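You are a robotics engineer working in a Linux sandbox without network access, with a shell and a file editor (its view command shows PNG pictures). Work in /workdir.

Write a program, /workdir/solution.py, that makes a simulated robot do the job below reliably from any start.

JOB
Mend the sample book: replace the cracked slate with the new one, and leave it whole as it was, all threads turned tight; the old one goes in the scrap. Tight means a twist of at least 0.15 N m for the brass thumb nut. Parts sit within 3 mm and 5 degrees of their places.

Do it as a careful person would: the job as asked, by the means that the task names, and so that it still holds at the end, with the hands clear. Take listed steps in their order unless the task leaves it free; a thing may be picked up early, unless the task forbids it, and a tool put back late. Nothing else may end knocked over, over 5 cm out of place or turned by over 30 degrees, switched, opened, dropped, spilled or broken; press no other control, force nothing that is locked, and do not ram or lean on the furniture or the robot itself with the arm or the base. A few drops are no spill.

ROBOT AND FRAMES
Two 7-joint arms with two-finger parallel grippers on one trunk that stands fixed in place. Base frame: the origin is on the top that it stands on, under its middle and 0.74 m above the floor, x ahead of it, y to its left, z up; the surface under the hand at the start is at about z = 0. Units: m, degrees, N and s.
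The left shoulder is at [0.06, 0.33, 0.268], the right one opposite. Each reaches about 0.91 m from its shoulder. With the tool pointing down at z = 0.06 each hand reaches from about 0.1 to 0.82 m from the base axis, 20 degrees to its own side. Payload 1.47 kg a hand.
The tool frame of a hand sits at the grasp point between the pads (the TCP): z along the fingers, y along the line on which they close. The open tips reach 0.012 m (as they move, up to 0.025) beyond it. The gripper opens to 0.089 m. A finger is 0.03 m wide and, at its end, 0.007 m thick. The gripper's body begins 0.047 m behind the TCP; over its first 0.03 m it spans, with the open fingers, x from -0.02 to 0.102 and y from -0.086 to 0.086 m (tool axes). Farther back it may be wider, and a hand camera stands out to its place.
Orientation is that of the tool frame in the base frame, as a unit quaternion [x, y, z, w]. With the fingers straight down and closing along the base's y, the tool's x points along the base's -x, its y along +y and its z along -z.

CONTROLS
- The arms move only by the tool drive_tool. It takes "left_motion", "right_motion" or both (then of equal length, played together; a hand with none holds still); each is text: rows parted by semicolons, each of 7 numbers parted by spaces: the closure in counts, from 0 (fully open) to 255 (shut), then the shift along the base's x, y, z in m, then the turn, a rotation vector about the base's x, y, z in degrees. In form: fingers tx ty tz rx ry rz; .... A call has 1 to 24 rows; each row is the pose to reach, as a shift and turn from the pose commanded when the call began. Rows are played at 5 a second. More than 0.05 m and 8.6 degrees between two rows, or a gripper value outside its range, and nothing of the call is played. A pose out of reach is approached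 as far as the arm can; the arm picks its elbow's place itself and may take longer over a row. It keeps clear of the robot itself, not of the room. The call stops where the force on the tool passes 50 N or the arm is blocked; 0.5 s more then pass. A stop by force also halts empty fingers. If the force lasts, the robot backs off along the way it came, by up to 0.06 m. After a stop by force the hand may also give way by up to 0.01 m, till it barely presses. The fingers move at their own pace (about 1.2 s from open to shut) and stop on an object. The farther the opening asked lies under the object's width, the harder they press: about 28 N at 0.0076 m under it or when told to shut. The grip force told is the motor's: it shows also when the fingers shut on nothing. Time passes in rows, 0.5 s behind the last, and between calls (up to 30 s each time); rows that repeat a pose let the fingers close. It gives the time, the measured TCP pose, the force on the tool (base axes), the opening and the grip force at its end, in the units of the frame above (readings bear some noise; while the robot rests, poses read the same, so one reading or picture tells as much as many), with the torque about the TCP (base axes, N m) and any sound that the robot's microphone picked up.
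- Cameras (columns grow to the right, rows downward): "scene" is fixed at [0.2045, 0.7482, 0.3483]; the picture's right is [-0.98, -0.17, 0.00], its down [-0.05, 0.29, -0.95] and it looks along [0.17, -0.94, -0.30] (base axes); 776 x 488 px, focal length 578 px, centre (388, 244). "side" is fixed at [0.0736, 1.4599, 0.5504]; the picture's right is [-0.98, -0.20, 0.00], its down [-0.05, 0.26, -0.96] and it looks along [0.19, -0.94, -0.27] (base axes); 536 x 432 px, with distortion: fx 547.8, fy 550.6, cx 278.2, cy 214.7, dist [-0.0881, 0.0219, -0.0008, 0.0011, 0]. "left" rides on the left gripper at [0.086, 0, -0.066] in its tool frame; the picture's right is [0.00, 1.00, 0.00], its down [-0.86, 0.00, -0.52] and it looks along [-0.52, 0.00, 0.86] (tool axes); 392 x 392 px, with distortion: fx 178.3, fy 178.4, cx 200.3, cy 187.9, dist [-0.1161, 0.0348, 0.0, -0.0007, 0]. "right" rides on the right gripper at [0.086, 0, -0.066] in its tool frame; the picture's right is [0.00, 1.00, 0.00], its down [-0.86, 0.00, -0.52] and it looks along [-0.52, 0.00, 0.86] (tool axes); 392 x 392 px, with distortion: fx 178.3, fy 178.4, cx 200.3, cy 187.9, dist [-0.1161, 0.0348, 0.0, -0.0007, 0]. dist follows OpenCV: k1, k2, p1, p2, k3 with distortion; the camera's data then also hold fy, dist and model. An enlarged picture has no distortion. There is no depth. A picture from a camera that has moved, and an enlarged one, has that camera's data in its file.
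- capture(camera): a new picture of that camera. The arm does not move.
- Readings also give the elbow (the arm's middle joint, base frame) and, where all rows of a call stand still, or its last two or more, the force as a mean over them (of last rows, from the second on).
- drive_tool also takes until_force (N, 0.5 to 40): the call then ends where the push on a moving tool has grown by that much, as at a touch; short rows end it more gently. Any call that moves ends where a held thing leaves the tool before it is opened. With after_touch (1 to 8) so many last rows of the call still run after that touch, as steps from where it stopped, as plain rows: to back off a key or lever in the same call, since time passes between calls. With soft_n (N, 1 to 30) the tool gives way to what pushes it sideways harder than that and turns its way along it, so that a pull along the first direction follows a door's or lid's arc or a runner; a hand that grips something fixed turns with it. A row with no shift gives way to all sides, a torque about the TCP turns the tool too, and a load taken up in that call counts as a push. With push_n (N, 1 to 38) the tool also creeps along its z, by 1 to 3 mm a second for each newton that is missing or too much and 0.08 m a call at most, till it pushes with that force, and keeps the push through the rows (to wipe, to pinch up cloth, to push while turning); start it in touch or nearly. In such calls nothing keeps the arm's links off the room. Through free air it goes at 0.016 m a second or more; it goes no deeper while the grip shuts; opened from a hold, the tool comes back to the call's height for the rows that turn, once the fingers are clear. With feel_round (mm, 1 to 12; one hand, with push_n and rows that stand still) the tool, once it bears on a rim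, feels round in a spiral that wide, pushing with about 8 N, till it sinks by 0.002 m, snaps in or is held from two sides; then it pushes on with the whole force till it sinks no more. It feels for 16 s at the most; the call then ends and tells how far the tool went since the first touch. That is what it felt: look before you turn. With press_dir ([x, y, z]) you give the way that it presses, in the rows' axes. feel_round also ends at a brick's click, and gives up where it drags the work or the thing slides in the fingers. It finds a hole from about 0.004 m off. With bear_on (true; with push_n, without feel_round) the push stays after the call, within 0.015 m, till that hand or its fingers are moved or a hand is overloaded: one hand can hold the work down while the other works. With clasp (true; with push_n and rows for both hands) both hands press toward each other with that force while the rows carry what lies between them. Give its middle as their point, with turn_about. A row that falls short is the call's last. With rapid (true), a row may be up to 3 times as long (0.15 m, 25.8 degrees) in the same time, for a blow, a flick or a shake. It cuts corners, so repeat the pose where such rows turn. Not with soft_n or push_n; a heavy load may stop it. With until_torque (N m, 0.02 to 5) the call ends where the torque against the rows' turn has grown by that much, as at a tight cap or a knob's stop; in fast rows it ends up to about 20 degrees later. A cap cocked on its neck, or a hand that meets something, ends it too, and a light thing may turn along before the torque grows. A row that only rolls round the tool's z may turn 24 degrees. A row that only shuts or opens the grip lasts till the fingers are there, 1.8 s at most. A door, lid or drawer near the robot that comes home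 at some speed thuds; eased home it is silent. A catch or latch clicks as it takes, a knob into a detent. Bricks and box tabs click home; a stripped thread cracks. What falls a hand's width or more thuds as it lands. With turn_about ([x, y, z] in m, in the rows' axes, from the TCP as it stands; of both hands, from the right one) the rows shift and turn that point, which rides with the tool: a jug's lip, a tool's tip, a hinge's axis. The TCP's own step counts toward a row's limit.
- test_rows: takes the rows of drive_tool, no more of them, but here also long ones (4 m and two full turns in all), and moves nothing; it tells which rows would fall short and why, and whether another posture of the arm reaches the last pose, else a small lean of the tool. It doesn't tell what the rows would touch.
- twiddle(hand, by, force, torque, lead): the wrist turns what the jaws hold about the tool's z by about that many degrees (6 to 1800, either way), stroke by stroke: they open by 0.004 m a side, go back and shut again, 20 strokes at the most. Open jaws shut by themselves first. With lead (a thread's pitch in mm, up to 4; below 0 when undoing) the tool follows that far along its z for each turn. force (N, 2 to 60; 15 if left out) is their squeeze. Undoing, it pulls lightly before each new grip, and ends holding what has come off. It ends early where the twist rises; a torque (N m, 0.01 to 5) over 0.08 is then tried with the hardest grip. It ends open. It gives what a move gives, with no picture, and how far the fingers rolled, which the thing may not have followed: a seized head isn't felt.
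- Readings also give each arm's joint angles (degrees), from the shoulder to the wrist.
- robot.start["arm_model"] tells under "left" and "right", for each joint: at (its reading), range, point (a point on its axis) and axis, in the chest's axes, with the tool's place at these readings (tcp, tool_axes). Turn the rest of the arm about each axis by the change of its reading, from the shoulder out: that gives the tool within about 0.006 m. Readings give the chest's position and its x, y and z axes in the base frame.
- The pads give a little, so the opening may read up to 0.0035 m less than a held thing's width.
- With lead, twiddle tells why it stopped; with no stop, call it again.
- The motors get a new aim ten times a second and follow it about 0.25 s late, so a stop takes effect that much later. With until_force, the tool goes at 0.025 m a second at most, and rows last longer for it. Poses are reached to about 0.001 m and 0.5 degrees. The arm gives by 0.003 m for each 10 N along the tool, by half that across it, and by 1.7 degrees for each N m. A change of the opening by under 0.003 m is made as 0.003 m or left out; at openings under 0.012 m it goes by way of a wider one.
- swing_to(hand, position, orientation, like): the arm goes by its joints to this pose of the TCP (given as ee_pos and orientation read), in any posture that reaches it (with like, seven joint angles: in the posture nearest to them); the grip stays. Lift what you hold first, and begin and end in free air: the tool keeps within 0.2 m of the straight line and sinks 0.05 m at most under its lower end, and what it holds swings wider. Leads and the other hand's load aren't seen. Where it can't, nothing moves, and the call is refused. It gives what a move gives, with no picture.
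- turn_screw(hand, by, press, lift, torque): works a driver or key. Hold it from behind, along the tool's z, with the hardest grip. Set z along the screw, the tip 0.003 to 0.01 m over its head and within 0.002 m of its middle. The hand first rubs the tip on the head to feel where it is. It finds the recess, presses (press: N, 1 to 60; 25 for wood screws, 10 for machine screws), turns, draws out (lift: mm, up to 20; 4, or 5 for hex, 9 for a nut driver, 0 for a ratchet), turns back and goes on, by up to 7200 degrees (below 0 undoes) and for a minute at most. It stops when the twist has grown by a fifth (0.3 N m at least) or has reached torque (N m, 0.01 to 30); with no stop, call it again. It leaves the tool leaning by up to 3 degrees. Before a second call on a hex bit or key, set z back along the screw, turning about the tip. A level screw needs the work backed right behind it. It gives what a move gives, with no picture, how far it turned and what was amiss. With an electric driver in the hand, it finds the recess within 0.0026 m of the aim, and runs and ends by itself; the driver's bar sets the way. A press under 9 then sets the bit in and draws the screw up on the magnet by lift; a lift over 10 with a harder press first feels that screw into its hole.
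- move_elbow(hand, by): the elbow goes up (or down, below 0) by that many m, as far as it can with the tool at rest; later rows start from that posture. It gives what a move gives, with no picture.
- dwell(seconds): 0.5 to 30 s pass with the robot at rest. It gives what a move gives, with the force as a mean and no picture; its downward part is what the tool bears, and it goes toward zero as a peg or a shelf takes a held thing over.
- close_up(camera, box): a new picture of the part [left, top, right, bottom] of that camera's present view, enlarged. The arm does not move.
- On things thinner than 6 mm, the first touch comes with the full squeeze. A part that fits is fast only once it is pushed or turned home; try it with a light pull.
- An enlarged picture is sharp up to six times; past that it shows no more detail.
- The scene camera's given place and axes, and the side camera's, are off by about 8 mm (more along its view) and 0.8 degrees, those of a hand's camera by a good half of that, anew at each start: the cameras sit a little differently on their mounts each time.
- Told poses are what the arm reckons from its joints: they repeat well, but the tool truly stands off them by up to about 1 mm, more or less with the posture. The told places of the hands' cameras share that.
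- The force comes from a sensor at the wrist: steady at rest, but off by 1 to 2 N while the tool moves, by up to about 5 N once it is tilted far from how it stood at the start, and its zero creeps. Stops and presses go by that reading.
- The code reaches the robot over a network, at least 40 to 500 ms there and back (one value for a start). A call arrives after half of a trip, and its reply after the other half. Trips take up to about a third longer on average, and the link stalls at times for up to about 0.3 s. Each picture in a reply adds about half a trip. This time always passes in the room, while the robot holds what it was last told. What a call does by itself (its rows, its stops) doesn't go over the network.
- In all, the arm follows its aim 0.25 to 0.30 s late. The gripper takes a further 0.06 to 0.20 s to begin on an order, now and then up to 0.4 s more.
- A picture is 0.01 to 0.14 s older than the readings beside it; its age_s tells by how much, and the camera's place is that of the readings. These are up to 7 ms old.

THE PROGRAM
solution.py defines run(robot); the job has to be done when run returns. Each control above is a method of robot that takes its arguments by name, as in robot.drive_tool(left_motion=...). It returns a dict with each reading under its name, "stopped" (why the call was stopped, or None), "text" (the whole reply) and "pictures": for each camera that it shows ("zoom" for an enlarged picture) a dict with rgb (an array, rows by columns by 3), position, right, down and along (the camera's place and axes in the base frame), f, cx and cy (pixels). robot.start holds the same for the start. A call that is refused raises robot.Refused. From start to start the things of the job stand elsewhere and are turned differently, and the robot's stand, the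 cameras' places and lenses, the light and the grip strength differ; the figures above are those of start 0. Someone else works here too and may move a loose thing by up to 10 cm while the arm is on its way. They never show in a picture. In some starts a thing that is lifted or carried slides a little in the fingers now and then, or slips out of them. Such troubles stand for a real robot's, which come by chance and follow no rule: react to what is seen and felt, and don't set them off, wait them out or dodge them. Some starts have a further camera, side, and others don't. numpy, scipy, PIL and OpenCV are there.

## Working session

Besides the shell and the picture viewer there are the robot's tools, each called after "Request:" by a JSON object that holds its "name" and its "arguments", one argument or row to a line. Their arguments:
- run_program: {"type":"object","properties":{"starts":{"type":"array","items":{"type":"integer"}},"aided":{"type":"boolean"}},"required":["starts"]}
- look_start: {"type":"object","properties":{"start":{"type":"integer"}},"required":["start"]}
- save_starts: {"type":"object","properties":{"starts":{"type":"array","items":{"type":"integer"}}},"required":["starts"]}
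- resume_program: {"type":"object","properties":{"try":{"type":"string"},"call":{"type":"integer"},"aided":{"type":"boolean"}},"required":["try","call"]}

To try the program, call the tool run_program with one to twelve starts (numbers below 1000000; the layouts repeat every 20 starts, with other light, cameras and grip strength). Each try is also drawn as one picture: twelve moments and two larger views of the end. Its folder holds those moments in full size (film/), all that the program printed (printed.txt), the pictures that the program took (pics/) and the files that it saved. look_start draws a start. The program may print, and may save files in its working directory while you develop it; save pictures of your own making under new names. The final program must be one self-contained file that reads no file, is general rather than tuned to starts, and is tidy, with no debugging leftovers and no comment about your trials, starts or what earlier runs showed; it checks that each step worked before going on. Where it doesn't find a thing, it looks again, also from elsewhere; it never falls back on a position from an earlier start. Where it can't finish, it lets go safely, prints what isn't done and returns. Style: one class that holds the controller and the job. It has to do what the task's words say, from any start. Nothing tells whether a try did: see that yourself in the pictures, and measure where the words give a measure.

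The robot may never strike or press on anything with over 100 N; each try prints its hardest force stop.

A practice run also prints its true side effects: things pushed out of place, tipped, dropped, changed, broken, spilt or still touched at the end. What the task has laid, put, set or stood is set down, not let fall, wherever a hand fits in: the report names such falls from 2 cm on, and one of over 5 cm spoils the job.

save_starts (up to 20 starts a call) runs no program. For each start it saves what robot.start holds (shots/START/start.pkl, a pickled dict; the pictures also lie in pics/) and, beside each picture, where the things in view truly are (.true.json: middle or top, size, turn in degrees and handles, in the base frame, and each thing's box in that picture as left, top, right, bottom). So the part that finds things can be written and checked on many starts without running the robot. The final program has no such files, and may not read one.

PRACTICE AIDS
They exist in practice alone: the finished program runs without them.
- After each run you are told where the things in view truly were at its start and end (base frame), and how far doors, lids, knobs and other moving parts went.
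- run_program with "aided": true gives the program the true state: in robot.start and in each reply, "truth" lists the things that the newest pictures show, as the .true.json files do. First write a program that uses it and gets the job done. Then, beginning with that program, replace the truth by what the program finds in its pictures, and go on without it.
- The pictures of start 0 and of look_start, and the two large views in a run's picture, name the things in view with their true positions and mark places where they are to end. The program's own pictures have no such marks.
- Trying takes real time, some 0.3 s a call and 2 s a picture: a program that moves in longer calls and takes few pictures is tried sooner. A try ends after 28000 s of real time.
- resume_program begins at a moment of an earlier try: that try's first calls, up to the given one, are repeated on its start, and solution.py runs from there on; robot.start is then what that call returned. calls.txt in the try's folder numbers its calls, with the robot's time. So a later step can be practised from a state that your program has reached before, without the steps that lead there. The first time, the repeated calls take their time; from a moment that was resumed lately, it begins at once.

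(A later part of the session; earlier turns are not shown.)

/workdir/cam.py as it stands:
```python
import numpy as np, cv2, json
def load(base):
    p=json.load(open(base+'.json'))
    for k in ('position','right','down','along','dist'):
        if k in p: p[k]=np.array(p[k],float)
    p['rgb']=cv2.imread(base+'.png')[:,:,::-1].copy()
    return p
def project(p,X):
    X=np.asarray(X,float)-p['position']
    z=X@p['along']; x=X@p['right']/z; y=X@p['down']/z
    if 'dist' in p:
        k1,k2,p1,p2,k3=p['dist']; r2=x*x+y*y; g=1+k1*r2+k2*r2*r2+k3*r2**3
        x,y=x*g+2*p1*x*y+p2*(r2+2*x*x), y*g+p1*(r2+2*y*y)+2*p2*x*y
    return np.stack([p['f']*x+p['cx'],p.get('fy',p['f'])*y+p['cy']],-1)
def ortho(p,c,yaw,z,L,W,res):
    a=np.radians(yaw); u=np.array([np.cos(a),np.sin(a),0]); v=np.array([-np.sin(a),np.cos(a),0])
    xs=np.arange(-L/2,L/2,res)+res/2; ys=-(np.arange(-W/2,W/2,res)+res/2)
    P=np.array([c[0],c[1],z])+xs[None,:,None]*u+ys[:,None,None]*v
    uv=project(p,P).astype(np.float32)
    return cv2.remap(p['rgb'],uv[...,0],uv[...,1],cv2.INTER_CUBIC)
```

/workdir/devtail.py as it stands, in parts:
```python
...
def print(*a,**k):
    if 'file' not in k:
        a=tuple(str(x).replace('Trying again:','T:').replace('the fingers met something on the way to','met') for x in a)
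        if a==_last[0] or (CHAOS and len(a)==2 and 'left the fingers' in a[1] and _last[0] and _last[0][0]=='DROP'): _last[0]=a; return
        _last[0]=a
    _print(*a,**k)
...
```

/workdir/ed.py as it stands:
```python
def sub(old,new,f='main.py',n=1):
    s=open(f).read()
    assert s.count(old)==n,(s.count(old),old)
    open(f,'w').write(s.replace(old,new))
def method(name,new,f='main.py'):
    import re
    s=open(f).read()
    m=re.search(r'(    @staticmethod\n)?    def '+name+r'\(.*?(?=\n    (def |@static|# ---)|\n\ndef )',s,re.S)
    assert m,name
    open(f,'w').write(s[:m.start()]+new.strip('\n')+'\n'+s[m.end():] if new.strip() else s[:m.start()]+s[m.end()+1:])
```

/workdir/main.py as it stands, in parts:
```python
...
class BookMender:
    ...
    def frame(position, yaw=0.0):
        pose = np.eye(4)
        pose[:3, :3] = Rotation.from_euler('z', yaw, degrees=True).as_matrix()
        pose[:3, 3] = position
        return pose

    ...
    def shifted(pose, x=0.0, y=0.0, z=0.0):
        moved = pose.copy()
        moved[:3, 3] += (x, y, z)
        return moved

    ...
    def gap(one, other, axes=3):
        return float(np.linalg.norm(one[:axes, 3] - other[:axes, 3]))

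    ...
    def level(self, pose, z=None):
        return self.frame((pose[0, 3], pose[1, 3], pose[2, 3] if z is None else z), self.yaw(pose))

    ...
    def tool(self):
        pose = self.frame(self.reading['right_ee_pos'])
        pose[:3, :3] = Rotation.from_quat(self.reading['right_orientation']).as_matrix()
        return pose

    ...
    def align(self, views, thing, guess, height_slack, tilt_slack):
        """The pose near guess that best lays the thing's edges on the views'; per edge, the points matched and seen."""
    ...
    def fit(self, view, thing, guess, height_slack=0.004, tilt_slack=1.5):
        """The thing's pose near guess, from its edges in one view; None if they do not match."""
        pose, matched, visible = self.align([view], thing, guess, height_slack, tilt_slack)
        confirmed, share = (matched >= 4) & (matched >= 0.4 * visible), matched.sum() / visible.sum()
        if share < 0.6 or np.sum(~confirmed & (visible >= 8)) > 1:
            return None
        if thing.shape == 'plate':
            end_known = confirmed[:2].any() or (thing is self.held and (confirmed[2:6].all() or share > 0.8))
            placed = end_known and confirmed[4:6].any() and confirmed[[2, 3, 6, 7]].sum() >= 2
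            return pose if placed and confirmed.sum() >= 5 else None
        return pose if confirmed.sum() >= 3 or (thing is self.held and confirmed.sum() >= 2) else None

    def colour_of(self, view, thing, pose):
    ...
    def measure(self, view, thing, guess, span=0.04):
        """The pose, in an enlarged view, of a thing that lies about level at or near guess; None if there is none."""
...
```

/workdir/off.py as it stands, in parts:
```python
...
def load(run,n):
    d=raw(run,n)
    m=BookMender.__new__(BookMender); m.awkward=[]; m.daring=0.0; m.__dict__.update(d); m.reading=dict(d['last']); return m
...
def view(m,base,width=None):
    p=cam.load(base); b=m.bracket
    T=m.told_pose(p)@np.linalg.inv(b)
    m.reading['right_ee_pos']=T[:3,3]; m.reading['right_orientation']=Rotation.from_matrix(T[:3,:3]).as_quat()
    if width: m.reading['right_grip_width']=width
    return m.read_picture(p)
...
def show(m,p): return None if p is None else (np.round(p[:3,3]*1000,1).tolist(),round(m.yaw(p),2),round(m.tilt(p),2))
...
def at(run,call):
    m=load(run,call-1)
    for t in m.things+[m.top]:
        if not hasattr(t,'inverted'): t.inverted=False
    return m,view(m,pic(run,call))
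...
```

Request:
{"name": "run_program", "arguments": {
  "starts": [7003,7104,7206,7308,7409,7510,7613,7715,7817,7918,8001,8119]
}}

```text
start 7003: the program ran to its end; ended at 895 s after 512 calls; force stops 0; side effects: none; picture: runs/063_start7003/film.png
truly, at the start (base frame, m): sample book back middle [0.285, -0.27, 0.039], turned -111.0 degrees; cork sample middle [0.285, -0.27, 0.021], turned -111.0 degrees; brick sample middle [0.285, -0.27, 0.031], turned -111.0 degrees; new slate middle [0.313, -0.499, 0.005], turned 2.0 degrees; oak sample middle [0.285, -0.27, 0.051], turned -111.0 degrees; sample book cover middle [0.285, -0.27, 0.061], turned -111.0 degrees; brass thumb nut middle [0.306, -0.214, 0.073], turned -111.0 degrees; cracked slate middle [0.285, -0.27, 0.041], turned -111.0 degrees; scrap top [0.368, 0.113, 0.004], turned -109.0 degrees; sample book leaflet middle [0.608, -0.083, 0.133], turned -99.0 degrees; scrap tray middle [0.368, 0.113, 0.013], turned -109.0 degrees
truly, at the end (base frame, m): sample book back middle [0.285, -0.27, 0.039], turned -111.0 degrees; cork sample middle [0.285, -0.27, 0.021], turned -111.0 degrees; brick sample middle [0.285, -0.27, 0.031], turned -111.0 degrees; new slate middle [0.286, -0.27, 0.041], turned -111.0 degrees; oak sample middle [0.285, -0.27, 0.051], turned -111.0 degrees; sample book cover middle [0.285, -0.27, 0.061], turned -111.0 degrees; brass thumb nut middle [0.307, -0.214, 0.073], turned -5.0 degrees; cracked slate middle [0.369, 0.113, 0.009], turned -110.0 degrees; scrap top [0.368, 0.113, 0.004], turned -109.0 degrees; sample book leaflet middle [0.608, -0.083, 0.133], turned -99.0 degrees; scrap tray middle [0.368, 0.113, 0.013], turned -109.0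 degrees
Trying again: the cracked slate left the fingers
Trying again: the new slate left the fingers
The book is mended.

start 7104: the program ran to its end; ended at 726 s after 384 calls; force stops 0; side effects: none; picture: runs/063_start7104/film.png
truly, at the start (base frame, m): sample book back middle [0.192, -0.188, 0.039], turned -93.0 degrees; cork sample middle [0.192, -0.188, 0.021], turned -93.0 degrees; brick sample middle [0.192, -0.188, 0.031], turned -93.0 degrees; new slate middle [0.345, -0.288, 0.005], turned -110.0 degrees; oak sample middle [0.192, -0.188, 0.051], turned -93.0 degrees; sample book cover middle [0.192, -0.188, 0.061], turned -93.0 degrees; brass thumb nut middle [0.196, -0.128, 0.073], turned -93.0 degrees; cracked slate middle [0.192, -0.188, 0.041], turned -93.0 degrees; scrap top [0.326, 0.061, 0.004], turned -103.0 degrees; sample book leaflet middle [0.609, -0.197, 0.133], turned -77.0 degrees; scrap tray middle [0.326, 0.061, 0.013], turned -103.0 degrees
truly, at the end (base frame, m): sample book back middle [0.192, -0.188, 0.039], turned -93.0 degrees; cork sample middle [0.192, -0.188, 0.021], turned -93.0 degrees; brick sample middle [0.192, -0.188, 0.031], turned -93.0 degrees; new slate middle [0.192, -0.188, 0.041], turned -93.0 degrees; oak sample middle [0.193, -0.188, 0.051], turned -93.0 degrees; sample book cover middle [0.193, -0.188, 0.061], turned -93.0 degrees; brass thumb nut middle [0.195, -0.128, 0.073], turned 38.0 degrees; cracked slate middle [0.323, 0.046, 0.009], turned -104.0 degrees; scrap top [0.326, 0.061, 0.004], turned -103.0 degrees; scrap tray middle [0.326, 0.061, 0.013], turned -103.0 degrees; sample book leaflet middle [0.609, -0.197, 0.133], turned -77.0 degrees
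The book is mended.

start 7206: the program ran to its end; ended at 753 s after 418 calls; force stops 0; side effects: none; picture: runs/063_start7206/film.png
truly, at the start (base frame, m): sample book back middle [0.317, -0.246, 0.039], turned -38.0 degrees; cork sample middle [0.317, -0.246, 0.021], turned -38.0 degrees; brick sample middle [0.317, -0.246, 0.031], turned -38.0 degrees; new slate middle [0.259, -0.479, 0.005], turned -140.0 degrees; oak sample middle [0.317, -0.246, 0.051], turned -38.0 degrees; sample book cover middle [0.317, -0.246, 0.061], turned -38.0 degrees; brass thumb nut middle [0.27, -0.208, 0.073], turned -38.0 degrees; cracked slate middle [0.317, -0.246, 0.041], turned -38.0 degrees; scrap top [0.326, 0.018, 0.004], turned -74.0 degrees; scrap tray middle [0.326, 0.018, 0.013], turned -74.0 degrees; sample book leaflet middle [0.605, -0.375, 0.133], turned -94.0 degrees
truly, at the end (base frame, m): sample book back middle [0.316, -0.245, 0.039], turned -38.0 degrees; cork sample middle [0.316, -0.245, 0.021], turned -38.0 degrees; brick sample middle [0.316, -0.245, 0.031], turned -38.0 degrees; new slate middle [0.316, -0.245, 0.041], turned -38.0 degrees; oak sample middle [0.315, -0.245, 0.051], turned -38.0 degrees; sample book cover middle [0.316, -0.245, 0.061], turned -38.0 degrees; brass thumb nut middle [0.268, -0.209, 0.073], turned 84.0 degrees; cracked slate middle [0.323, 0.019, 0.009], turned -74.0 degrees; scrap top [0.326, 0.018, 0.004], turned -74.0 degrees; scrap tray middle [0.326, 0.018, 0.013], turned -74.0 degrees; sample book leaflet middle [0.605, -0.375, 0.133], turned -94.0 degrees
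Trying again: the sample left the fingers
Trying again: the sample left the fingers
Trying again: the cover left the fingers
The book is mended.

start 7308: the program ran to its end; ended at 873 s after 411 calls; force stops 0; side effects: none; picture: runs/063_start7308/film.png
truly, at the start (base frame, m): sample book back middle [0.343, -0.161, 0.039], turned -45.0 degrees; cork sample middle [0.343, -0.161, 0.021], turned -45.0 degrees; brick sample middle [0.343, -0.161, 0.031], turned -45.0 degrees; new slate middle [0.205, -0.405, 0.005], turned 64.0 degrees; oak sample middle [0.343, -0.161, 0.051], turned -45.0 degrees; sample book cover middle [0.343, -0.161, 0.061], turned -45.0 degrees; brass thumb nut middle [0.301, -0.119, 0.073], turned -45.0 degrees; cracked slate middle [0.343, -0.161, 0.041], turned -45.0 degrees; scrap top [0.285, 0.159, 0.004], turned -56.0 degrees; sample book leaflet middle [0.563, -0.257, 0.133], turned -90.0 degrees; scrap tray middle [0.285, 0.159, 0.013], turned -56.0 degrees
truly, at the end (base frame, m): sample book back middle [0.343, -0.161, 0.039], turned -44.0 degrees; cork sample middle [0.343, -0.161, 0.021], turned -44.0 degrees; brick sample middle [0.343, -0.161, 0.031], turned -44.0 degrees; new slate middle [0.343, -0.161, 0.041], turned -44.0 degrees; oak sample middle [0.342, -0.161, 0.051], turned -44.0 degrees; sample book cover middle [0.342, -0.161, 0.061], turned -44.0 degrees; brass thumb nut middle [0.299, -0.12, 0.073], turned 86.0 degrees; cracked slate middle [0.285, 0.16, 0.009], turned -55.0 degrees; scrap top [0.285, 0.159, 0.004], turned -56.0 degrees; sample book leaflet middle [0.563, -0.257, 0.133], turned -90.0 degrees; scrap tray middle [0.285, 0.159, 0.013], turned -56.0 degrees
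The book is mended.

start 7409: the program ran to its end; ended at 889 s after 540 calls; force stops 0; side effects: none; picture: runs/063_start7409/film.png
truly, at the start (base frame, m): sample book back middle [0.171, -0.083, 0.039], turned -103.0 degrees; cork sample middle [0.171, -0.083, 0.021], turned -103.0 degrees; brick sample middle [0.171, -0.083, 0.031], turned -103.0 degrees; new slate middle [0.361, -0.035, 0.005], turned 179.0 degrees; oak sample middle [0.171, -0.083, 0.051], turned -103.0 degrees; sample book cover middle [0.171, -0.083, 0.061], turned -103.0 degrees; brass thumb nut middle [0.184, -0.024, 0.073], turned -103.0 degrees; cracked slate middle [0.171, -0.083, 0.041], turned -103.0 degrees; scrap top [0.222, 0.202, 0.004], turned -75.0 degrees; sample book leaflet middle [0.599, -0.127, 0.133], turned -88.0 degrees; scrap tray middle [0.222, 0.202, 0.013], turned -75.0 degrees
truly, at the end (base frame, m): sample book back middle [0.17, -0.083, 0.039], turned -103.0 degrees; cork sample middle [0.17, -0.082, 0.021], turned -103.0 degrees; brick sample middle [0.17, -0.082, 0.031], turned -103.0 degrees; new slate middle [0.17, -0.082, 0.041], turned -103.0 degrees; oak sample middle [0.17, -0.082, 0.051], turned -103.0 degrees; sample book cover middle [0.17, -0.082, 0.061], turned -103.0 degrees; brass thumb nut middle [0.184, -0.024, 0.073], turned 43.0 degrees; cracked slate middle [0.222, 0.2, 0.009], turned -74.0 degrees; scrap top [0.222, 0.202, 0.004], turned -75.0 degrees; scrap tray middle [0.222, 0.202, 0.013], turned -75.0 degrees; sample book leaflet middle [0.599, -0.127, 0.133], turned -88.0 degrees
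Trying again: the scrap tray was not where it had been
Trying again: the scrap tray was not where it had been
Trying again: the scrap tray was not where it had been
Trying again: the scrap tray was not where it had been
Trying again: the scrap tray was not where it had been
Trying again: the sample does not go home
The book is mended.

start 7510: the program ran to its end; ended at 644 s after 373 calls; force stops 0; side effects: none; picture: runs/063_start7510/film.png
truly, at the start (base frame, m): sample book back middle [0.273, -0.231, 0.039], turned -88.0 degrees; cork sample middle [0.273, -0.231, 0.021], turned -88.0 degrees; brick sample middle [0.273, -0.231, 0.031], turned -88.0 degrees; new slate middle [0.319, -0.396, 0.005], turned -8.0 degrees; oak sample middle [0.273, -0.231, 0.051], turned -88.0 degrees; sample book cover middle [0.273, -0.231, 0.061], turned -88.0 degrees; brass thumb nut middle [0.271, -0.171, 0.073], turned -88.0 degrees; cracked slate middle [0.273, -0.231, 0.041], turned -88.0 degrees; scrap top [0.513, 0.05, 0.004], turned -99.0 degrees; scrap tray middle [0.513, 0.05, 0.013], turned -99.0 degrees; sample book leaflet middle [0.555, -0.314, 0.133], turned -99.0 degrees
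truly, at the end (base frame, m): sample book back middle [0.273, -0.231, 0.039], turned -88.0 degrees; cork sample middle [0.273, -0.231, 0.021], turned -88.0 degrees; brick sample middle [0.273, -0.231, 0.031], turned -88.0 degrees; new slate middle [0.273, -0.232, 0.041], turned -88.0 degrees; oak sample middle [0.273, -0.232, 0.051], turned -88.0 degrees; sample book cover middle [0.273, -0.231, 0.061], turned -88.0 degrees; brass thumb nut middle [0.271, -0.171, 0.073], turned 21.0 degrees; cracked slate middle [0.513, 0.049, 0.009], turned -100.0 degrees; scrap top [0.513, 0.05, 0.004], turned -99.0 degrees; sample book leaflet middle [0.555, -0.314, 0.133], turned -99.0 degrees; scrap tray middle [0.513, 0.05, 0.013], turned -99.0 degrees
The book is mended.

start 7613: the program ran to its end; ended at 879 s after 410 calls; force stops 0; side effects: none; picture: runs/063_start7613/film.png
truly, at the start (base frame, m): sample book back middle [0.356, -0.184, 0.039], turned -78.0 degrees; cork sample middle [0.356, -0.184, 0.021], turned -78.0 degrees; brick sample middle [0.356, -0.184, 0.031], turned -78.0 degrees; new slate middle [0.42, -0.467, 0.005], turned -73.0 degrees; oak sample middle [0.356, -0.184, 0.051], turned -78.0 degrees; sample book cover middle [0.356, -0.184, 0.061], turned -78.0 degrees; brass thumb nut middle [0.344, -0.125, 0.073], turned -78.0 degrees; cracked slate middle [0.356, -0.184, 0.041], turned -78.0 degrees; scrap top [0.178, 0.078, 0.004], turned -72.0 degrees; sample book leaflet middle [0.571, -0.039, 0.133], turned -43.0 degrees; scrap tray middle [0.178, 0.078, 0.013], turned -72.0 degrees
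truly, at the end (base frame, m): sample book back middle [0.357, -0.183, 0.039], turned -78.0 degrees; cork sample middle [0.357, -0.183, 0.021], turned -78.0 degrees; brick sample middle [0.357, -0.183, 0.031], turned -78.0 degrees; new slate middle [0.357, -0.183, 0.041], turned -78.0 degrees; oak sample middle [0.357, -0.183, 0.051], turned -78.0 degrees; sample book cover middle [0.357, -0.183, 0.061], turned -78.0 degrees; brass thumb nut middle [0.344, -0.124, 0.073], turned 75.0 degrees; cracked slate middle [0.177, 0.078, 0.009], turned -72.0 degrees; scrap top [0.178, 0.078, 0.004], turned -72.0 degrees; sample book leaflet middle [0.571, -0.039, 0.133], turned -43.0 degrees; scrap tray middle [0.178, 0.078, 0.013], turned -72.0 degrees
The book is mended.

start 7715: the program ran to its end; ended at 765 s after 386 calls; force stops 0; side effects: none; picture: runs/063_start7715/film.png
truly, at the start (base frame, m): sample book back middle [0.244, -0.09, 0.039], turned -81.0 degrees; cork sample middle [0.244, -0.09, 0.021], turned -81.0 degrees; brick sample middle [0.244, -0.09, 0.031], turned -81.0 degrees; new slate middle [0.41, -0.192, 0.005], turned 154.0 degrees; oak sample middle [0.244, -0.09, 0.051], turned -81.0 degrees; sample book cover middle [0.244, -0.09, 0.061], turned -81.0 degrees; brass thumb nut middle [0.235, -0.03, 0.073], turned -81.0 degrees; cracked slate middle [0.244, -0.09, 0.041], turned -81.0 degrees; scrap top [0.42, 0.108, 0.004], turned -106.0 degrees; scrap tray middle [0.42, 0.108, 0.013], turned -106.0 degrees; sample book leaflet middle [0.669, -0.11, 0.133], turned -100.0 degrees
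truly, at the end (base frame, m): sample book back middle [0.243, -0.091, 0.039], turned -80.0 degrees; cork sample middle [0.243, -0.091, 0.021], turned -81.0 degrees; brick sample middle [0.243, -0.091, 0.031], turned -81.0 degrees; new slate middle [0.243, -0.09, 0.041], turned -80.0 degrees; oak sample middle [0.243, -0.09, 0.051], turned -80.0 degrees; sample book cover middle [0.243, -0.091, 0.061], turned -80.0 degrees; brass thumb nut middle [0.233, -0.032, 0.073], turned 38.0 degrees; cracked slate middle [0.421, 0.108, 0.009], turned -106.0 degrees; scrap top [0.42, 0.108, 0.004], turned -106.0 degrees; scrap tray middle [0.42, 0.108, 0.013], turned -106.0 degrees; sample book leaflet middle [0.669, -0.11, 0.133], turned -100.0 degrees
The book is mended.

start 7817: the program ran to its end; ended at 849 s after 448 calls; force stops 0; side effects: none; picture: runs/063_start7817/film.png
truly, at the start (base frame, m): sample book back middle [0.191, -0.017, 0.039], turned -106.0 degrees; cork sample middle [0.191, -0.017, 0.021], turned -106.0 degrees; brick sample middle [0.191, -0.017, 0.031], turned -106.0 degrees; new slate middle [0.318, -0.245, 0.005], turned 131.0 degrees; oak sample middle [0.191, -0.017, 0.051], turned -106.0 degrees; sample book cover middle [0.191, -0.017, 0.061], turned -106.0 degrees; brass thumb nut middle [0.207, 0.041, 0.073], turned -106.0 degrees; cracked slate middle [0.191, -0.017, 0.041], turned -106.0 degrees; scrap top [0.366, 0.182, 0.004], turned -84.0 degrees; scrap tray middle [0.366, 0.182, 0.013], turned -84.0 degrees; sample book leaflet middle [0.603, -0.108, 0.133], turned -88.0 degrees
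truly, at the end (base frame, m): sample book back middle [0.191, -0.016, 0.039], turned -105.0 degrees; cork sample middle [0.191, -0.016, 0.021], turned -105.0 degrees; brick sample middle [0.191, -0.016, 0.031], turned -105.0 degrees; new slate middle [0.191, -0.016, 0.041], turned -105.0 degrees; oak sample middle [0.191, -0.016, 0.051], turned -106.0 degrees; sample book cover middle [0.19, -0.016, 0.061], turned -105.0 degrees; brass thumb nut middle [0.207, 0.042, 0.073], turned 107.0 degrees; cracked slate middle [0.368, 0.18, 0.009], turned -84.0 degrees; scrap top [0.366, 0.182, 0.004], turned -84.0 degrees; scrap tray middle [0.366, 0.182, 0.013], turned -84.0 degrees; sample book leaflet middle [0.603, -0.108, 0.133], turned -88.0 degrees
Trying again: the thumb nut left the fingers
Trying again: the thumb nut left the fingers
Trying again: the cover left the fingers
Trying again: the new slate left the fingers
Trying again: the new slate left the fingers
Trying again: the cover left the fingers
The book is mended.

start 7918: the program ran to its end; ended at 867 s after 499 calls; force stops 0; side effects: none; picture: runs/063_start7918/film.png
truly, at the start (base frame, m): sample book back middle [0.217, -0.287, 0.039], turned -81.0 degrees; cork sample middle [0.217, -0.287, 0.021], turned -81.0 degrees; brick sample middle [0.217, -0.287, 0.031], turned -81.0 degrees; new slate middle [0.323, -0.214, 0.005], turned -85.0 degrees; oak sample middle [0.217, -0.287, 0.051], turned -81.0 degrees; sample book cover middle [0.216, -0.287, 0.061], turned -81.0 degrees; brass thumb nut middle [0.207, -0.228, 0.073], turned -81.0 degrees; cracked slate middle [0.217, -0.287, 0.041], turned -81.0 degrees; scrap top [0.318, 0.097, 0.004], turned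 -93.0 degrees; sample book leaflet middle [0.567, -0.097, 0.133], turned -92.0 degrees; scrap tray middle [0.318, 0.097, 0.013], turned -93.0 degrees
truly, at the end (base frame, m): sample book back middle [0.217, -0.288, 0.039], turned -81.0 degrees; cork sample middle [0.217, -0.289, 0.021], turned -81.0 degrees; brick sample middle [0.217, -0.289, 0.031], turned -81.0 degrees; new slate middle [0.217, -0.289, 0.041], turned -81.0 degrees; oak sample middle [0.217, -0.289, 0.051], turned -81.0 degrees; sample book cover middle [0.217, -0.289, 0.061], turned -81.0 degrees; brass thumb nut middle [0.207, -0.229, 0.073], turned -57.0 degrees; cracked slate middle [0.32, 0.096, 0.009], turned 87.0 degrees; scrap top [0.318, 0.097, 0.004], turned -93.0 degrees; sample book leaflet middle [0.567, -0.097, 0.133], turned -92.0 degrees; scrap tray middle [0.318, 0.097, 0.013], turned -93.0 degrees
The book is mended.

start 8001: the program ran to its end; ended at 1021 s after 490 calls; force stops 0; side effects: none; picture: runs/063_start8001/film.png
truly, at the start (base frame, m): sample book back middle [0.449, -0.022, 0.039], turned -111.0 degrees; cork sample middle [0.449, -0.022, 0.021], turned -111.0 degrees; brick sample middle [0.449, -0.022, 0.031], turned -111.0 degrees; new slate middle [0.18, -0.165, 0.005], turned -85.0 degrees; oak sample middle [0.449, -0.022, 0.051], turned -111.0 degrees; sample book cover middle [0.449, -0.022, 0.061], turned -111.0 degrees; brass thumb nut middle [0.471, 0.034, 0.073], turned -111.0 degrees; cracked slate middle [0.449, -0.022, 0.041], turned -111.0 degrees; scrap top [0.254, 0.089, 0.004], turned -103.0 degrees; scrap tray middle [0.254, 0.089, 0.013], turned -103.0 degrees; sample book leaflet middle [0.671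, -0.047, 0.133], turned -84.0 degrees
truly, at the end (base frame, m): sample book back middle [0.449, -0.021, 0.039], turned -111.0 degrees; cork sample middle [0.449, -0.021, 0.021], turned -111.0 degrees; brick sample middle [0.449, -0.021, 0.031], turned -111.0 degrees; new slate middle [0.449, -0.021, 0.041], turned -111.0 degrees; oak sample middle [0.449, -0.021, 0.051], turned -111.0 degrees; sample book cover middle [0.449, -0.021, 0.061], turned -111.0 degrees; brass thumb nut middle [0.471, 0.035, 0.073], turned 9.0 degrees; cracked slate middle [0.249, 0.082, 0.009], turned -103.0 degrees; scrap top [0.254, 0.089, 0.004], turned -103.0 degrees; sample book leaflet middle [0.672, -0.046, 0.133], turned -84.0 degrees; scrap tray middle [0.254, 0.089, 0.013], turned -103.0 degrees
Trying again: the cracked slate left the fingers
Trying again: the fingers met something on the way to the cracked slate
Trying again: the fingers met something on the way to the cracked slate
The book is mended.

start 8119: the program ran to its end; ended at 762 s after 402 calls; force stops 0; side effects: none; picture: runs/063_start8119/film.png
truly, at the start (base frame, m): sample book back middle [0.272, -0.157, 0.039], turned -76.0 degrees; cork sample middle [0.272, -0.157, 0.021], turned -76.0 degrees; brick sample middle [0.272, -0.157, 0.031], turned -76.0 degrees; new slate middle [0.265, -0.394, 0.005], turned 64.0 degrees; oak sample middle [0.272, -0.157, 0.051], turned -76.0 degrees; sample book cover middle [0.272, -0.157, 0.061], turned -76.0 degrees; brass thumb nut middle [0.258, -0.098, 0.073], turned -76.0 degrees; cracked slate middle [0.272, -0.157, 0.041], turned -76.0 degrees; scrap top [0.327, 0.107, 0.004], turned -99.0 degrees; scrap tray middle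 [0.327, 0.107, 0.013], turned -99.0 degrees; sample book leaflet middle [0.622, -0.261, 0.133], turned -75.0 degrees
truly, at the end (base frame, m): sample book back middle [0.272, -0.158, 0.039], turned -76.0 degrees; cork sample middle [0.271, -0.158, 0.021], turned -76.0 degrees; brick sample middle [0.271, -0.158, 0.031], turned -76.0 degrees; new slate middle [0.271, -0.158, 0.041], turned -76.0 degrees; oak sample middle [0.271, -0.157, 0.051], turned -76.0 degrees; sample book cover middle [0.271, -0.158, 0.061], turned -76.0 degrees; brass thumb nut middle [0.257, -0.1, 0.073], turned 61.0 degrees; cracked slate middle [0.331, 0.108, 0.009], turned -100.0 degrees; scrap top [0.327, 0.107, 0.004], turned -99.0 degrees; scrap tray middle [0.327, 0.107, 0.013], turned -99.0 degrees; sample book leaflet middle [0.622, -0.261, 0.133], turned -75.0 degrees
The book is mended.
```

```bash
cd /workdir; grep -B3 -A22 -m1 "fit .* scrap tray None" runs/060_start3049/log.txt | cut -c1-150 | head -40; grep -n "locate_past_load<scrap" -B1 -A3 runs/060_start3049/log.txt | cut -c1-150; grep -c "scrap tray None" runs/0[56]*/log.txt | grep -v ":0"
```

```text
174 314s rise<lift (423.2 125.4 114.1 y99.98 t-0.31,-0.19) F [0.0, -0.1, -2.3] M [-0.03, -0.02, 0.0] w50.0 q [51, 28, 1, 98, -1, 54, -48] 
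175 316s travel<locate_past_load (349.3 202.9 114.8 y105.11 t0.02,-0.16) F [0.1, 0.2, -1.9] M [-0.06, -0.01, 0.0] w50.0 q [58, 33, 4, 91, -3, 57, -42]
176 PIC locate_past_load<scrap_plate res [0.2, 0.2, -0.2]
   fit 23 scrap tray None guess (221.9 193.6 26.0 y105.41 t0.00,0.00) 
   fit 24 scrap tray None guess (245.9 209.6 26.0 y104.00 t0.00,0.00) 
   fit 25 scrap tray None guess (245.9 209.6 26.0 y-76.00 t0.00,0.00) 
   SPOT cracked slate (360.0 220.0 10.0 y-79.89 t-0.00,0.00)
177 318s travel<carry_over (362.9 204.9 114.2 y99.98 t-0.22,-0.26) F [0.2, 0.1, -2.0] M [-0.06, 0.02, 0.0] w50.0 q [58, 34, 3, 88, -2, 58, -38] 
178 PIC inspect_load<inspect_load res [-0.1, -0.1, -0.8]
   fit 26 cracked slate (360.1 219.8 99.8 y-79.90 t0.09,-0.03) guess (359.9 219.8 99.5 y-79.92 t0.15,-0.18) 
   in hand True (15.2 0.1 -14.4 y-179.88 t0.00,0.00)
179 319s lay_down<lay_down (363.0 205.2 69.4 y99.98 t-0.15,-0.18) F [0.0, -0.2, -2.0] M [-0.01, -0.03, 0.0] w50.0 q [58, 38, 4, 90, -3, 52, -38] 
180 321s lay_down<lay_down (363.0 204.8 36.1 y99.98 t-0.22,-0.26) F [0.2, 0.0, -1.9] M [-0.04, 0.02, 0.0] w50.0 q [58, 41, 4, 90, -3, 49, -38] 
181 324s lay_down<lay_down (363.6 204.8 24.6 y99.98 t-0.15,-0.18) F [0.2, -0.2, -1.9] M [0.02, 0.02, 0.0] w50.0 q [59, 42, 2, 90, -2, 47, -39] {'stopp
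182 325s set_opening<let_go (363.7 204.9 24.7 y99.98 t-0.15,-0.18) F [0.1, -0.1, -0.3] M [0.0, 0.0, -0.01] w66.4 q [59, 42, 2, 90, -2, 47, -39] 
183 326s let_go<lay_down (362.9 205.1 49.5 y99.98 t-0.15,-0.18) F [0.2, 0.2, 0.1] M [-0.02, 0.02, 0.0] w66.4 q [59, 40, 2, 90, -2, 50, -38] 
184 328s rise<let_go (362.6 204.5 139.7 y99.98 t-0.15,-0.18) F [0.1, -0.2, 0.1] M [0.03, 0.01, 0.0] w66.4 q [58, 33, 3, 86, -2, 61, -38] 
185 329s set_opening<search (362.9 204.6 140.1 y99.98 t-0.15,-0.18) F [0.2, 0.0, 0.2] M [0.0, 0.02, 0.0] w88.3 q [58, 33, 3, 86, -2, 61, -38] 
186 331s travel<examine (222.0 193.1 220.3 y72.75 t0.09,0.07) F [0.0, 0.0, 0.0] M [0.0, 0.0, 0.0] w88.3 q [69, 15, 4, 99, -1, 66, 1] 
187 PIC examine<search res [0.1, -0.5, 0.3]
   fit 27 scrap tray (222.5 201.7 25.8 y105.62 t-0.00,-0.00) guess (221.9 193.6 26.0 y105.41 t0.00,0.00) 
188 PIC confirm<examine res [0.1, -0.5, 0.3]
   fit 28 scrap tray (222.3 201.5 24.3 y105.44 t-0.00,-0.00) guess (222.5 201.7 25.8 y105.62 t-0.00,-0.00) 
   NOTE scrap tray (222.3 201.5 26.0 y105.44 t0.00,0.00) moved 8.0 
   RECOVER None
189 334s travel<locate (363.9 204.9 140.0 y100.14 t0.10,-0.23) F [0.1, -0.2, 0.4] M [0.02, 0.0, 0.0] w88.3 q [58, 33, 2, 86, -1, 61, -39] 
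225-175 316s travel<locate_past_load (349.3 202.9 114.8 y105.11 t0.02,-0.16) F [0.1, 0.2, -1.9] M [-0.06, -0.01, 0.0] w50.0 q [58, 33, 4, 91, -3, 57, 
226:176 PIC locate_past_load<scrap_plate res [0.2, 0.2, -0.2]
227-   fit 23 scrap tray None guess (221.9 193.6 26.0 y105.41 t0.00,0.00) 
228-   fit 24 scrap tray None guess (245.9 209.6 26.0 y104.00 t0.00,0.00) 
229-   fit 25 scrap tray None guess (245.9 209.6 26.0 y-76.00 t0.00,0.00) 
--
262-198 345s travel<locate_past_load (349.5 210.4 115.1 y105.11 t-0.14,-0.18) F [0.3, -0.1, -1.9] M [-0.03, 0.01, 0.0] w50.0 q [59, 34, 3, 88, -2, 58,
263:199 PIC locate_past_load<scrap_plate res [0.1, -0.3, 0.1]
264-   fit 30 scrap tray (220.1 199.0 23.0 y105.50 t0.00,-0.00) guess (222.3 201.5 26.0 y105.44 t0.00,0.00) 
265-   fit 31 scrap tray (221.6 201.9 25.4 y106.23 t-0.00,-0.00) guess (220.1 199.0 26.0 y105.50 t0.00,0.00) 
266-   NOTE scrap tray (221.6 201.9 26.0 y106.23 t0.00,0.00) moved 0.8 
runs/059_start3026/log.txt:1
runs/059_start3029/log.txt:2
runs/059_start3037/log.txt:1
runs/060_start3049/log.txt:3
```

View /workdir/runs/063_start8001/film.png

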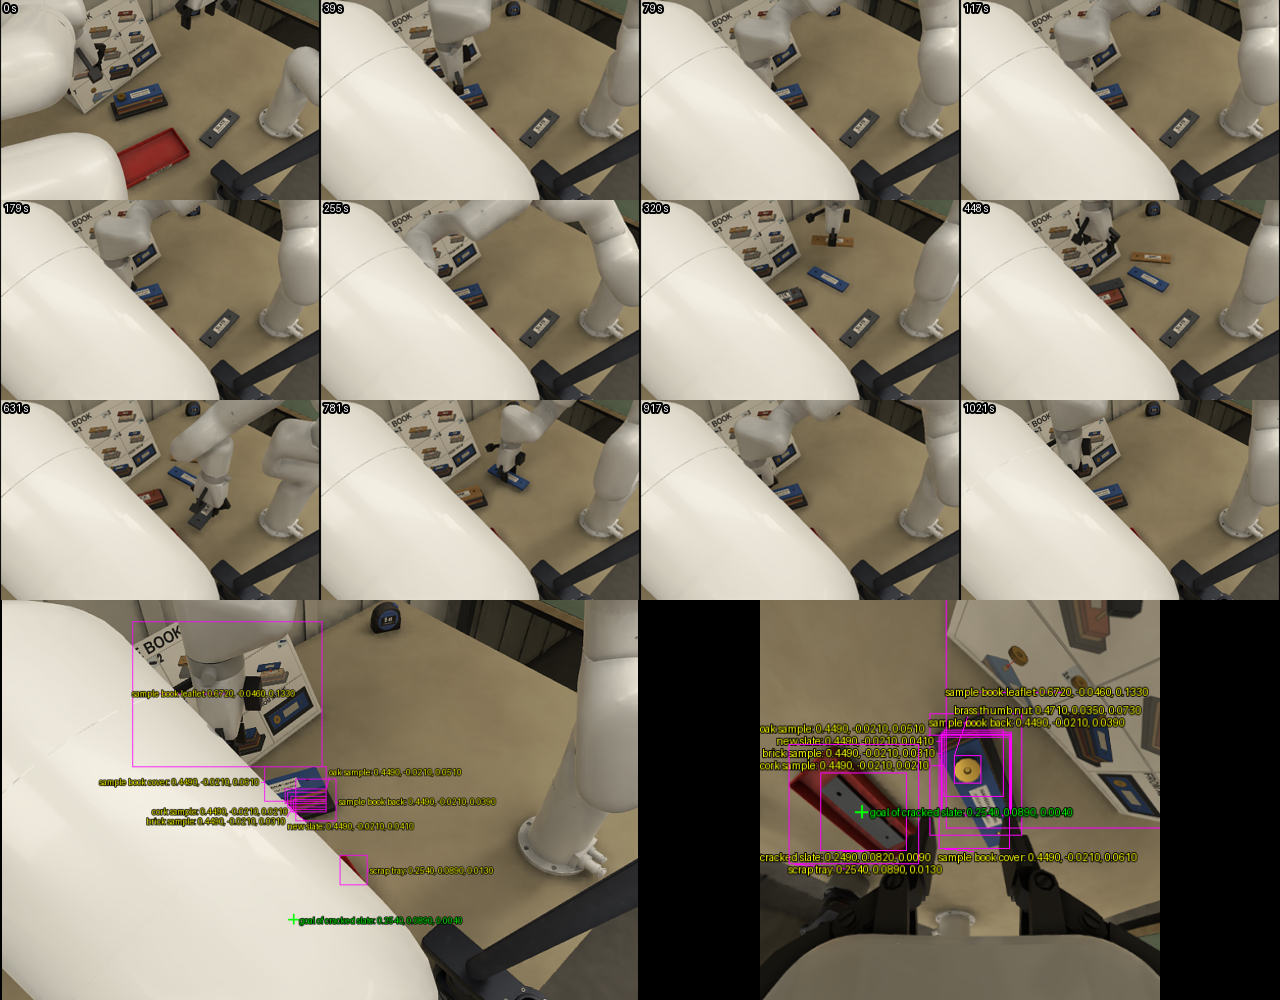

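```bash
cd /workdir; python3 - <<'EOF'
import cv2, numpy as np, glob, json
ims=[cv2.imread('runs/060_start3049/fit%03d.jpg'%i) for i in (23,30)]
zs=sorted(glob.glob('runs/063_start7409/pics/*_zoom.png'),key=lambda p:int(p.split('/')[-1].split('_')[0]))
sel=[]
for z in zs:
    j=json.load(open(z[:-4]+'.json')); p=j.get('position') or j.get('camera',{}).get('position')
    if p[1]>0.2 and p[2]<0.19 and 0.3<p[0]<0.35: sel.append(z); print(z,np.round(p,3))
ims+=[cv2.imread(z) for z in sel[:1]]
cv2.imwrite('v/a.jpg',np.hstack([cv2.resize(i,(460,460)) for i in ims]))
EOF
```

```text
runs/063_start7409/pics/212_zoom.png [0.32  0.296 0.182]
runs/063_start7409/pics/237_zoom.png [0.325 0.294 0.182]
runs/063_start7409/pics/239_zoom.png [0.349 0.295 0.182]
runs/063_start7409/pics/261_zoom.png [0.326 0.294 0.182]
runs/063_start7409/pics/286_zoom.png [0.326 0.294 0.181]
runs/063_start7409/pics/310_zoom.png [0.326 0.294 0.182]
runs/063_start7409/pics/334_zoom.png [0.326 0.293 0.182]
```

View /workdir/v/a.jpg

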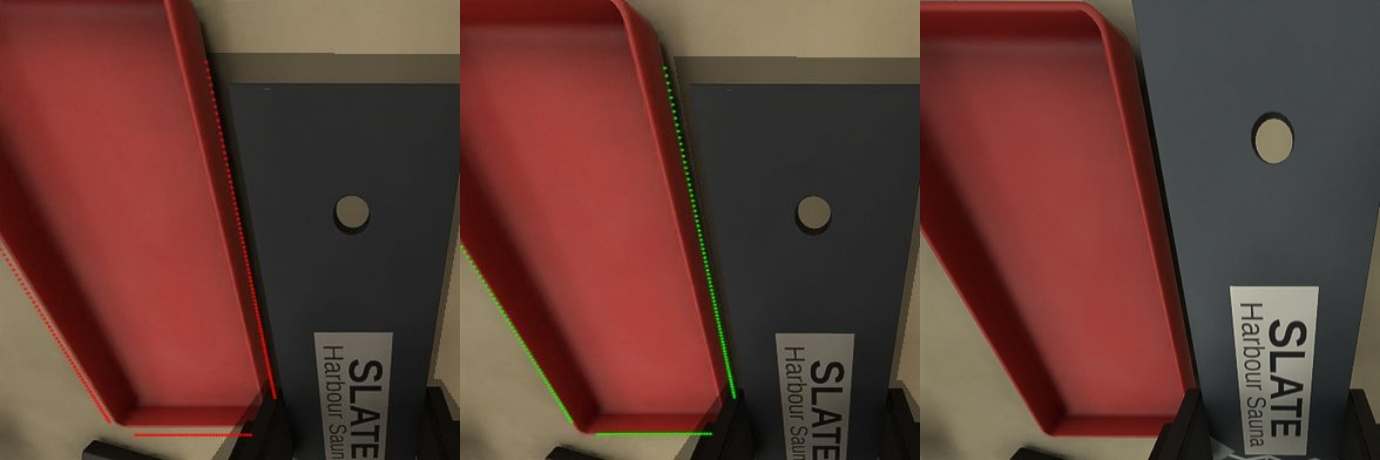

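```bash
cd /workdir; cat > t_tray.py <<'EOF'
from off import *
for f in sorted(glob.glob('runs/06[02]*/log.txt')+glob.glob('runs/059*/log.txt')):
    run=f.split('/')[1]
    for l in open(f):
        if 'PIC locate_past_load<scrap' in l:
            n=int(l.split()[0])
            try: m,v=at(run,n)
            except Exception as e: print(run,n,'ERR',e); continue
            p,ma,vi=m.align([v],m.tray,m.tray.pose,0.004,1.5)
            rel=np.linalg.inv(m.tool())@m.tray.pose
            print(run[4:],n,ma[:4],vi[:4],(rel[:2,3]*1000).round(),round(m.in_hand[0,3]*1000),'OK' if m.fit(v,m.tray,m.tray.pose) is not None else 'FAIL')
EOF
python3 t_tray.py
```

```text
start3020 178 [22 29 52 67] [22 29 52 67] [  26. -125.] 1 OK
start3021 156 [ 0 27 45 65] [ 0 27 45 65] [  25. -124.] 0 OK
start3022 160 [ 0 32 52 69] [ 0 32 52 69] [  25. -126.] -1 OK
start3024 164 [17 37 39 44] [17 37 75 44] [ 24. 126.] 0 OK
start3025 160 [ 0 34 50 72] [ 0 34 50 72] [  23. -126.] 0 OK
start3026 240 [0. 0. 0. 0.] [1. 1. 1. 1.] [ 25. 124.] 0 FAIL
start3027 184 [ 0 32 34 44] [ 0 32 70 44] [ 25. 124.] 0 OK
start3029 176 [34 22  1  0] [34 22 69  0] [  25. -124.] 45 FAIL
start3029 178 [17 30 54  0] [26 30 58  0] [  24. -124.] 45 OK
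start3029 186 [15 31 51  0] [24 31 56  0] [  25. -124.] 45 OK
start3029 194 [16 31 52  0] [25 32 56  5] [  25. -124.] 45 OK
start3029 196 [25 32 56  0] [25 32 56  0] [  25. -124.] 45 OK
start3030 165 [23 32 34 52] [23 32 70 52] [ 25. 124.] 1 OK
start3034 165 [ 0 33 51 71] [ 0 33 52 71] [  25. -127.] -1 OK
start3037 160 [ 0  0 35 51] [23 34 72 52] [ 24. 124.] -1 FAIL
start3038 244 [ 8 37 38 45] [19 37 74 45] [ 26. 126.] 0 OK
start3026 170 [33  0 55 71] [33  0 56 71] [ 24. 125.] 0 OK
start3040 161 [ 0 30 55 68] [ 0 30 55 68] [  25. -124.] 0 OK
start3041 160 [ 0 34 51 72] [ 0 34 51 72] [  27. -124.] 0 OK
start3042 205 [30 27 63 14] [30 27 63 14] [  24. -125.] -1 OK
start3043 163 [ 0 29 31 42] [ 0 29 67 42] [ 25. 126.] 0 OK
start3044 164 [21 35 36 50] [21 35 72 50] [ 26. 126.] 0 OK
start3045 161 [31 22 64 11] [31 22 64 12] [  24. -124.] -1 OK
start3046 169 [35  0 39 73] [35  0 39 73] [ 26. 125.] 0 OK
start3047 158 [24 35 36 54] [24 35 72 54] [ 25. 124.] 0 OK
start3048 164 [33  0 34 53] [33  0 70 53] [  25. -127.] -1 OK
start3049 176 [ 0 31 46  4] [ 0 31 46  4] [  24. -125.] 15 OK
start3049 199 [ 0 31 48 70] [ 0 31 48 70] [  25. -125.] 15 OK
start3050 177 [12 35 37 48] [21 35 73 48] [ 25. 126.] 0 OK
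start3051 166 [22 38 42 50] [22 38 77 50] [ 25. 125.] 0 OK
start3052 167 [ 0 36 45 74] [ 0 36 45 74] [  25. -125.] 0 OK
start3053 166 [25 29 57 13] [25 29 57 13] [  26. -124.] 1 OK
start3054 160 [27 27 59 14] [27 27 59 14] [  24. -123.] 0 OK
start3055 178 [ 0 25  7 42] [ 0 25  7 42] [ 24. 124.] 0 OK
start3056 160 [ 0 34 36 39] [ 0 34 72 40] [ 25. 126.] 1 OK
start3057 160 [ 0 28 10 47] [ 0 28 10 47] [ 27. 126.] 0 OK
start3058 231 [22 34 35 52] [22 34 71 52] [ 24. 125.] 1 OK
start3059 181 [13 31 31 55] [25 31 68 56] [ 26. 125.] 0 OK
start3060 160 [ 0 30 50 68] [ 0 30 50 68] [  25. -124.] 0 OK
start3061 164 [27 34 59 70] [27 34 59 70] [  24. -127.] 0 OK
start3062 161 [ 0 36 52 74] [ 0 36 53 74] [  24. -127.] -1 OK
```

```bash
cd /workdir; cat > e.py <<'EOF'
from ed import *
sub('''        return pose if confirmed.sum() >= 3 or (thing is self.held and confirmed.sum() >= 2) else None
''','''        if thing is self.held:
            return pose if confirmed.sum() >= 2 else None
        corner_past_load = self.held is not None and confirmed[:2].any() and confirmed[2:4].any()
        return pose if confirmed.sum() >= 3 or corner_past_load else None
''')
EOF
python3 e.py; grep -h "not where" runs/0[456]*/printed.txt | sort | uniq -c; cat > t2.py <<'EOF'
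from off import *
import cam
m,_=at('060_start3049',199)
m.mount_error=np.eye(4); m.table_colour=None
s=sorted(glob.glob('runs/063_start7409/pics/*_right.png'),key=lambda p:int(p.split('/')[-1].split('_')[0]))
p=cam.load(s[0][:-4]); print(s[:3])
m.held,held=None,m.held
m.lens=p
m.reading['right_grip_width']=0.0888
view(m,s[1][:-4]); m.held=held
for k,off in ((212,0.015),(237,0.045),(261,0.045),(286,0.045),(310,0.045),(334,0.045)):
    m.in_hand[0,3]=off
    v=view(m,'runs/063_start7409/pics/%d_zoom'%k,0.05)
    p,ma,vi=m.align([v],m.tray,m.tray.pose,0.004,1.5); q=m.measure(v,m.tray,m.tray.pose)
    if q is not None: q=m.fit(v,m.tray,m.level(q,0.026),height_slack=0.0005,tilt_slack=0.2)
    print(k,ma[:4],vi[:4],show(m,q))
# the tray moved: a wrong guess must not be confirmed
rng=np.random.default_rng(0); bad=0; N=0; none=0
for run,n in (('060_start3049',199),('062_start3055',178),('062_start3057',160),('060_start3042',205),('059_start3029',178),('062_start3056',160)):
    m,v=at(run,n); true=m.measure(v,m.tray,m.tray.pose)
    for i in range(25):
        g=m.shifted(true,*rng.uniform(-.09,.09,2))@m.frame((0,0,0),rng.uniform(-10,10)); g[2,3]=0.026
        q=m.measure(v,m.tray,g); N+=1
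        if q is not None: q=m.fit(v,m.tray,m.level(q,0.026),height_slack=0.0005,tilt_slack=0.2)
        if q is None: none+=1
        elif m.gap(q,true,2)>0.008: bad+=1; print('BAD',run,show(m,q),show(m,true))
print(N,'none',none,'bad',bad)
EOF
python3 t2.py
```

```text
      1 T: the scrap tray was not where it had been
      5 Trying again: the scrap tray was not where it had been
['runs/063_start7409/pics/000_right.png', 'runs/063_start7409/pics/005_right.png', 'runs/063_start7409/pics/012_right.png']
212 [ 0 27 52 64] [ 0 27 52 64] ([222.1, 197.9, 26.5], 105.36, 0.0)
237 [ 0 31 48 68] [ 0 31 48 68] ([227.0, 195.1, 25.5], 105.4, 0.0)
261 [ 0 31 49 68] [ 0 31 49 68] ([222.1, 195.5, 26.1], 102.16, 0.0)
286 [ 0 31 48 68] [ 0 31 48 68] ([218.5, 197.0, 26.9], 105.31, 0.0)
310 [ 0 31 48 69] [ 0 31 48 69] ([218.6, 195.7, 26.7], 105.27, 0.0)
334 [ 0 31 48 68] [ 0 31 48 68] ([221.6, 194.9, 26.0], 102.3, 0.0)
BAD 060_start3049 ([248.9, 210.5, 26.0], 105.72, 0.0) ([220.1, 199.0, 23.0], 105.5, 0.0)
BAD 060_start3049 ([248.9, 210.5, 26.0], 105.72, 0.0) ([220.1, 199.0, 23.0], 105.5, 0.0)
BAD 060_start3049 ([203.6, 220.1, 26.0], 105.52, 0.0) ([220.1, 199.0, 23.0], 105.5, 0.0)
BAD 060_start3049 ([215.4, 221.6, 25.1], 105.91, 0.0) ([220.1, 199.0, 23.0], 105.5, 0.0)
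BAD 062_start3055 ([414.8, 91.0, 26.0], 74.09, 0.0) ([421.7, 105.3, 23.7], 74.11, 0.0)
BAD 060_start3042 ([259.8, 173.2, 26.1], 106.13, 0.0) ([234.2, 165.8, 26.2], 106.55, 0.0)
BAD 060_start3042 ([259.8, 173.2, 26.1], 106.12, 0.0) ([234.2, 165.8, 26.2], 106.55, 0.0)
BAD 060_start3042 ([259.8, 173.2, 26.1], 106.12, 0.0) ([234.2, 165.8, 26.2], 106.55, 0.0)
BAD 060_start3042 ([259.8, 173.2, 26.1], 106.13, 0.0) ([234.2, 165.8, 26.2], 106.55, 0.0)
BAD 060_start3042 ([259.8, 173.2, 26.1], 106.12, 0.0) ([234.2, 165.8, 26.2], 106.55, 0.0)
BAD 060_start3042 ([259.8, 173.2, 26.1], 106.12, 0.0) ([234.2, 165.8, 26.2], 106.55, 0.0)
BAD 060_start3042 ([227.6, 186.0, 25.8], 106.66, 0.0) ([234.2, 165.8, 26.2], 106.55, 0.0)
BAD 059_start3029 ([243.5, 232.4, 26.0], 105.74, 0.0) ([248.4, 209.4, 24.7], 105.48, 0.0)
BAD 059_start3029 ([221.5, 201.7, 25.3], 106.1, 0.0) ([248.4, 209.4, 24.7], 105.48, 0.0)
BAD 059_start3029 ([243.5, 232.4, 26.0], 105.74, 0.0) ([248.4, 209.4, 24.7], 105.48, 0.0)
BAD 059_start3029 ([215.7, 224.5, 26.0], 106.15, 0.0) ([248.4, 209.4, 24.7], 105.48, 0.0)
BAD 059_start3029 ([221.4, 201.7, 25.3], 106.08, 0.0) ([248.4, 209.4, 24.7], 105.48, 0.0)
BAD 059_start3029 ([243.5, 232.4, 26.0], 105.75, 0.0) ([248.4, 209.4, 24.7], 105.48, 0.0)
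150 none 106 bad 18
```

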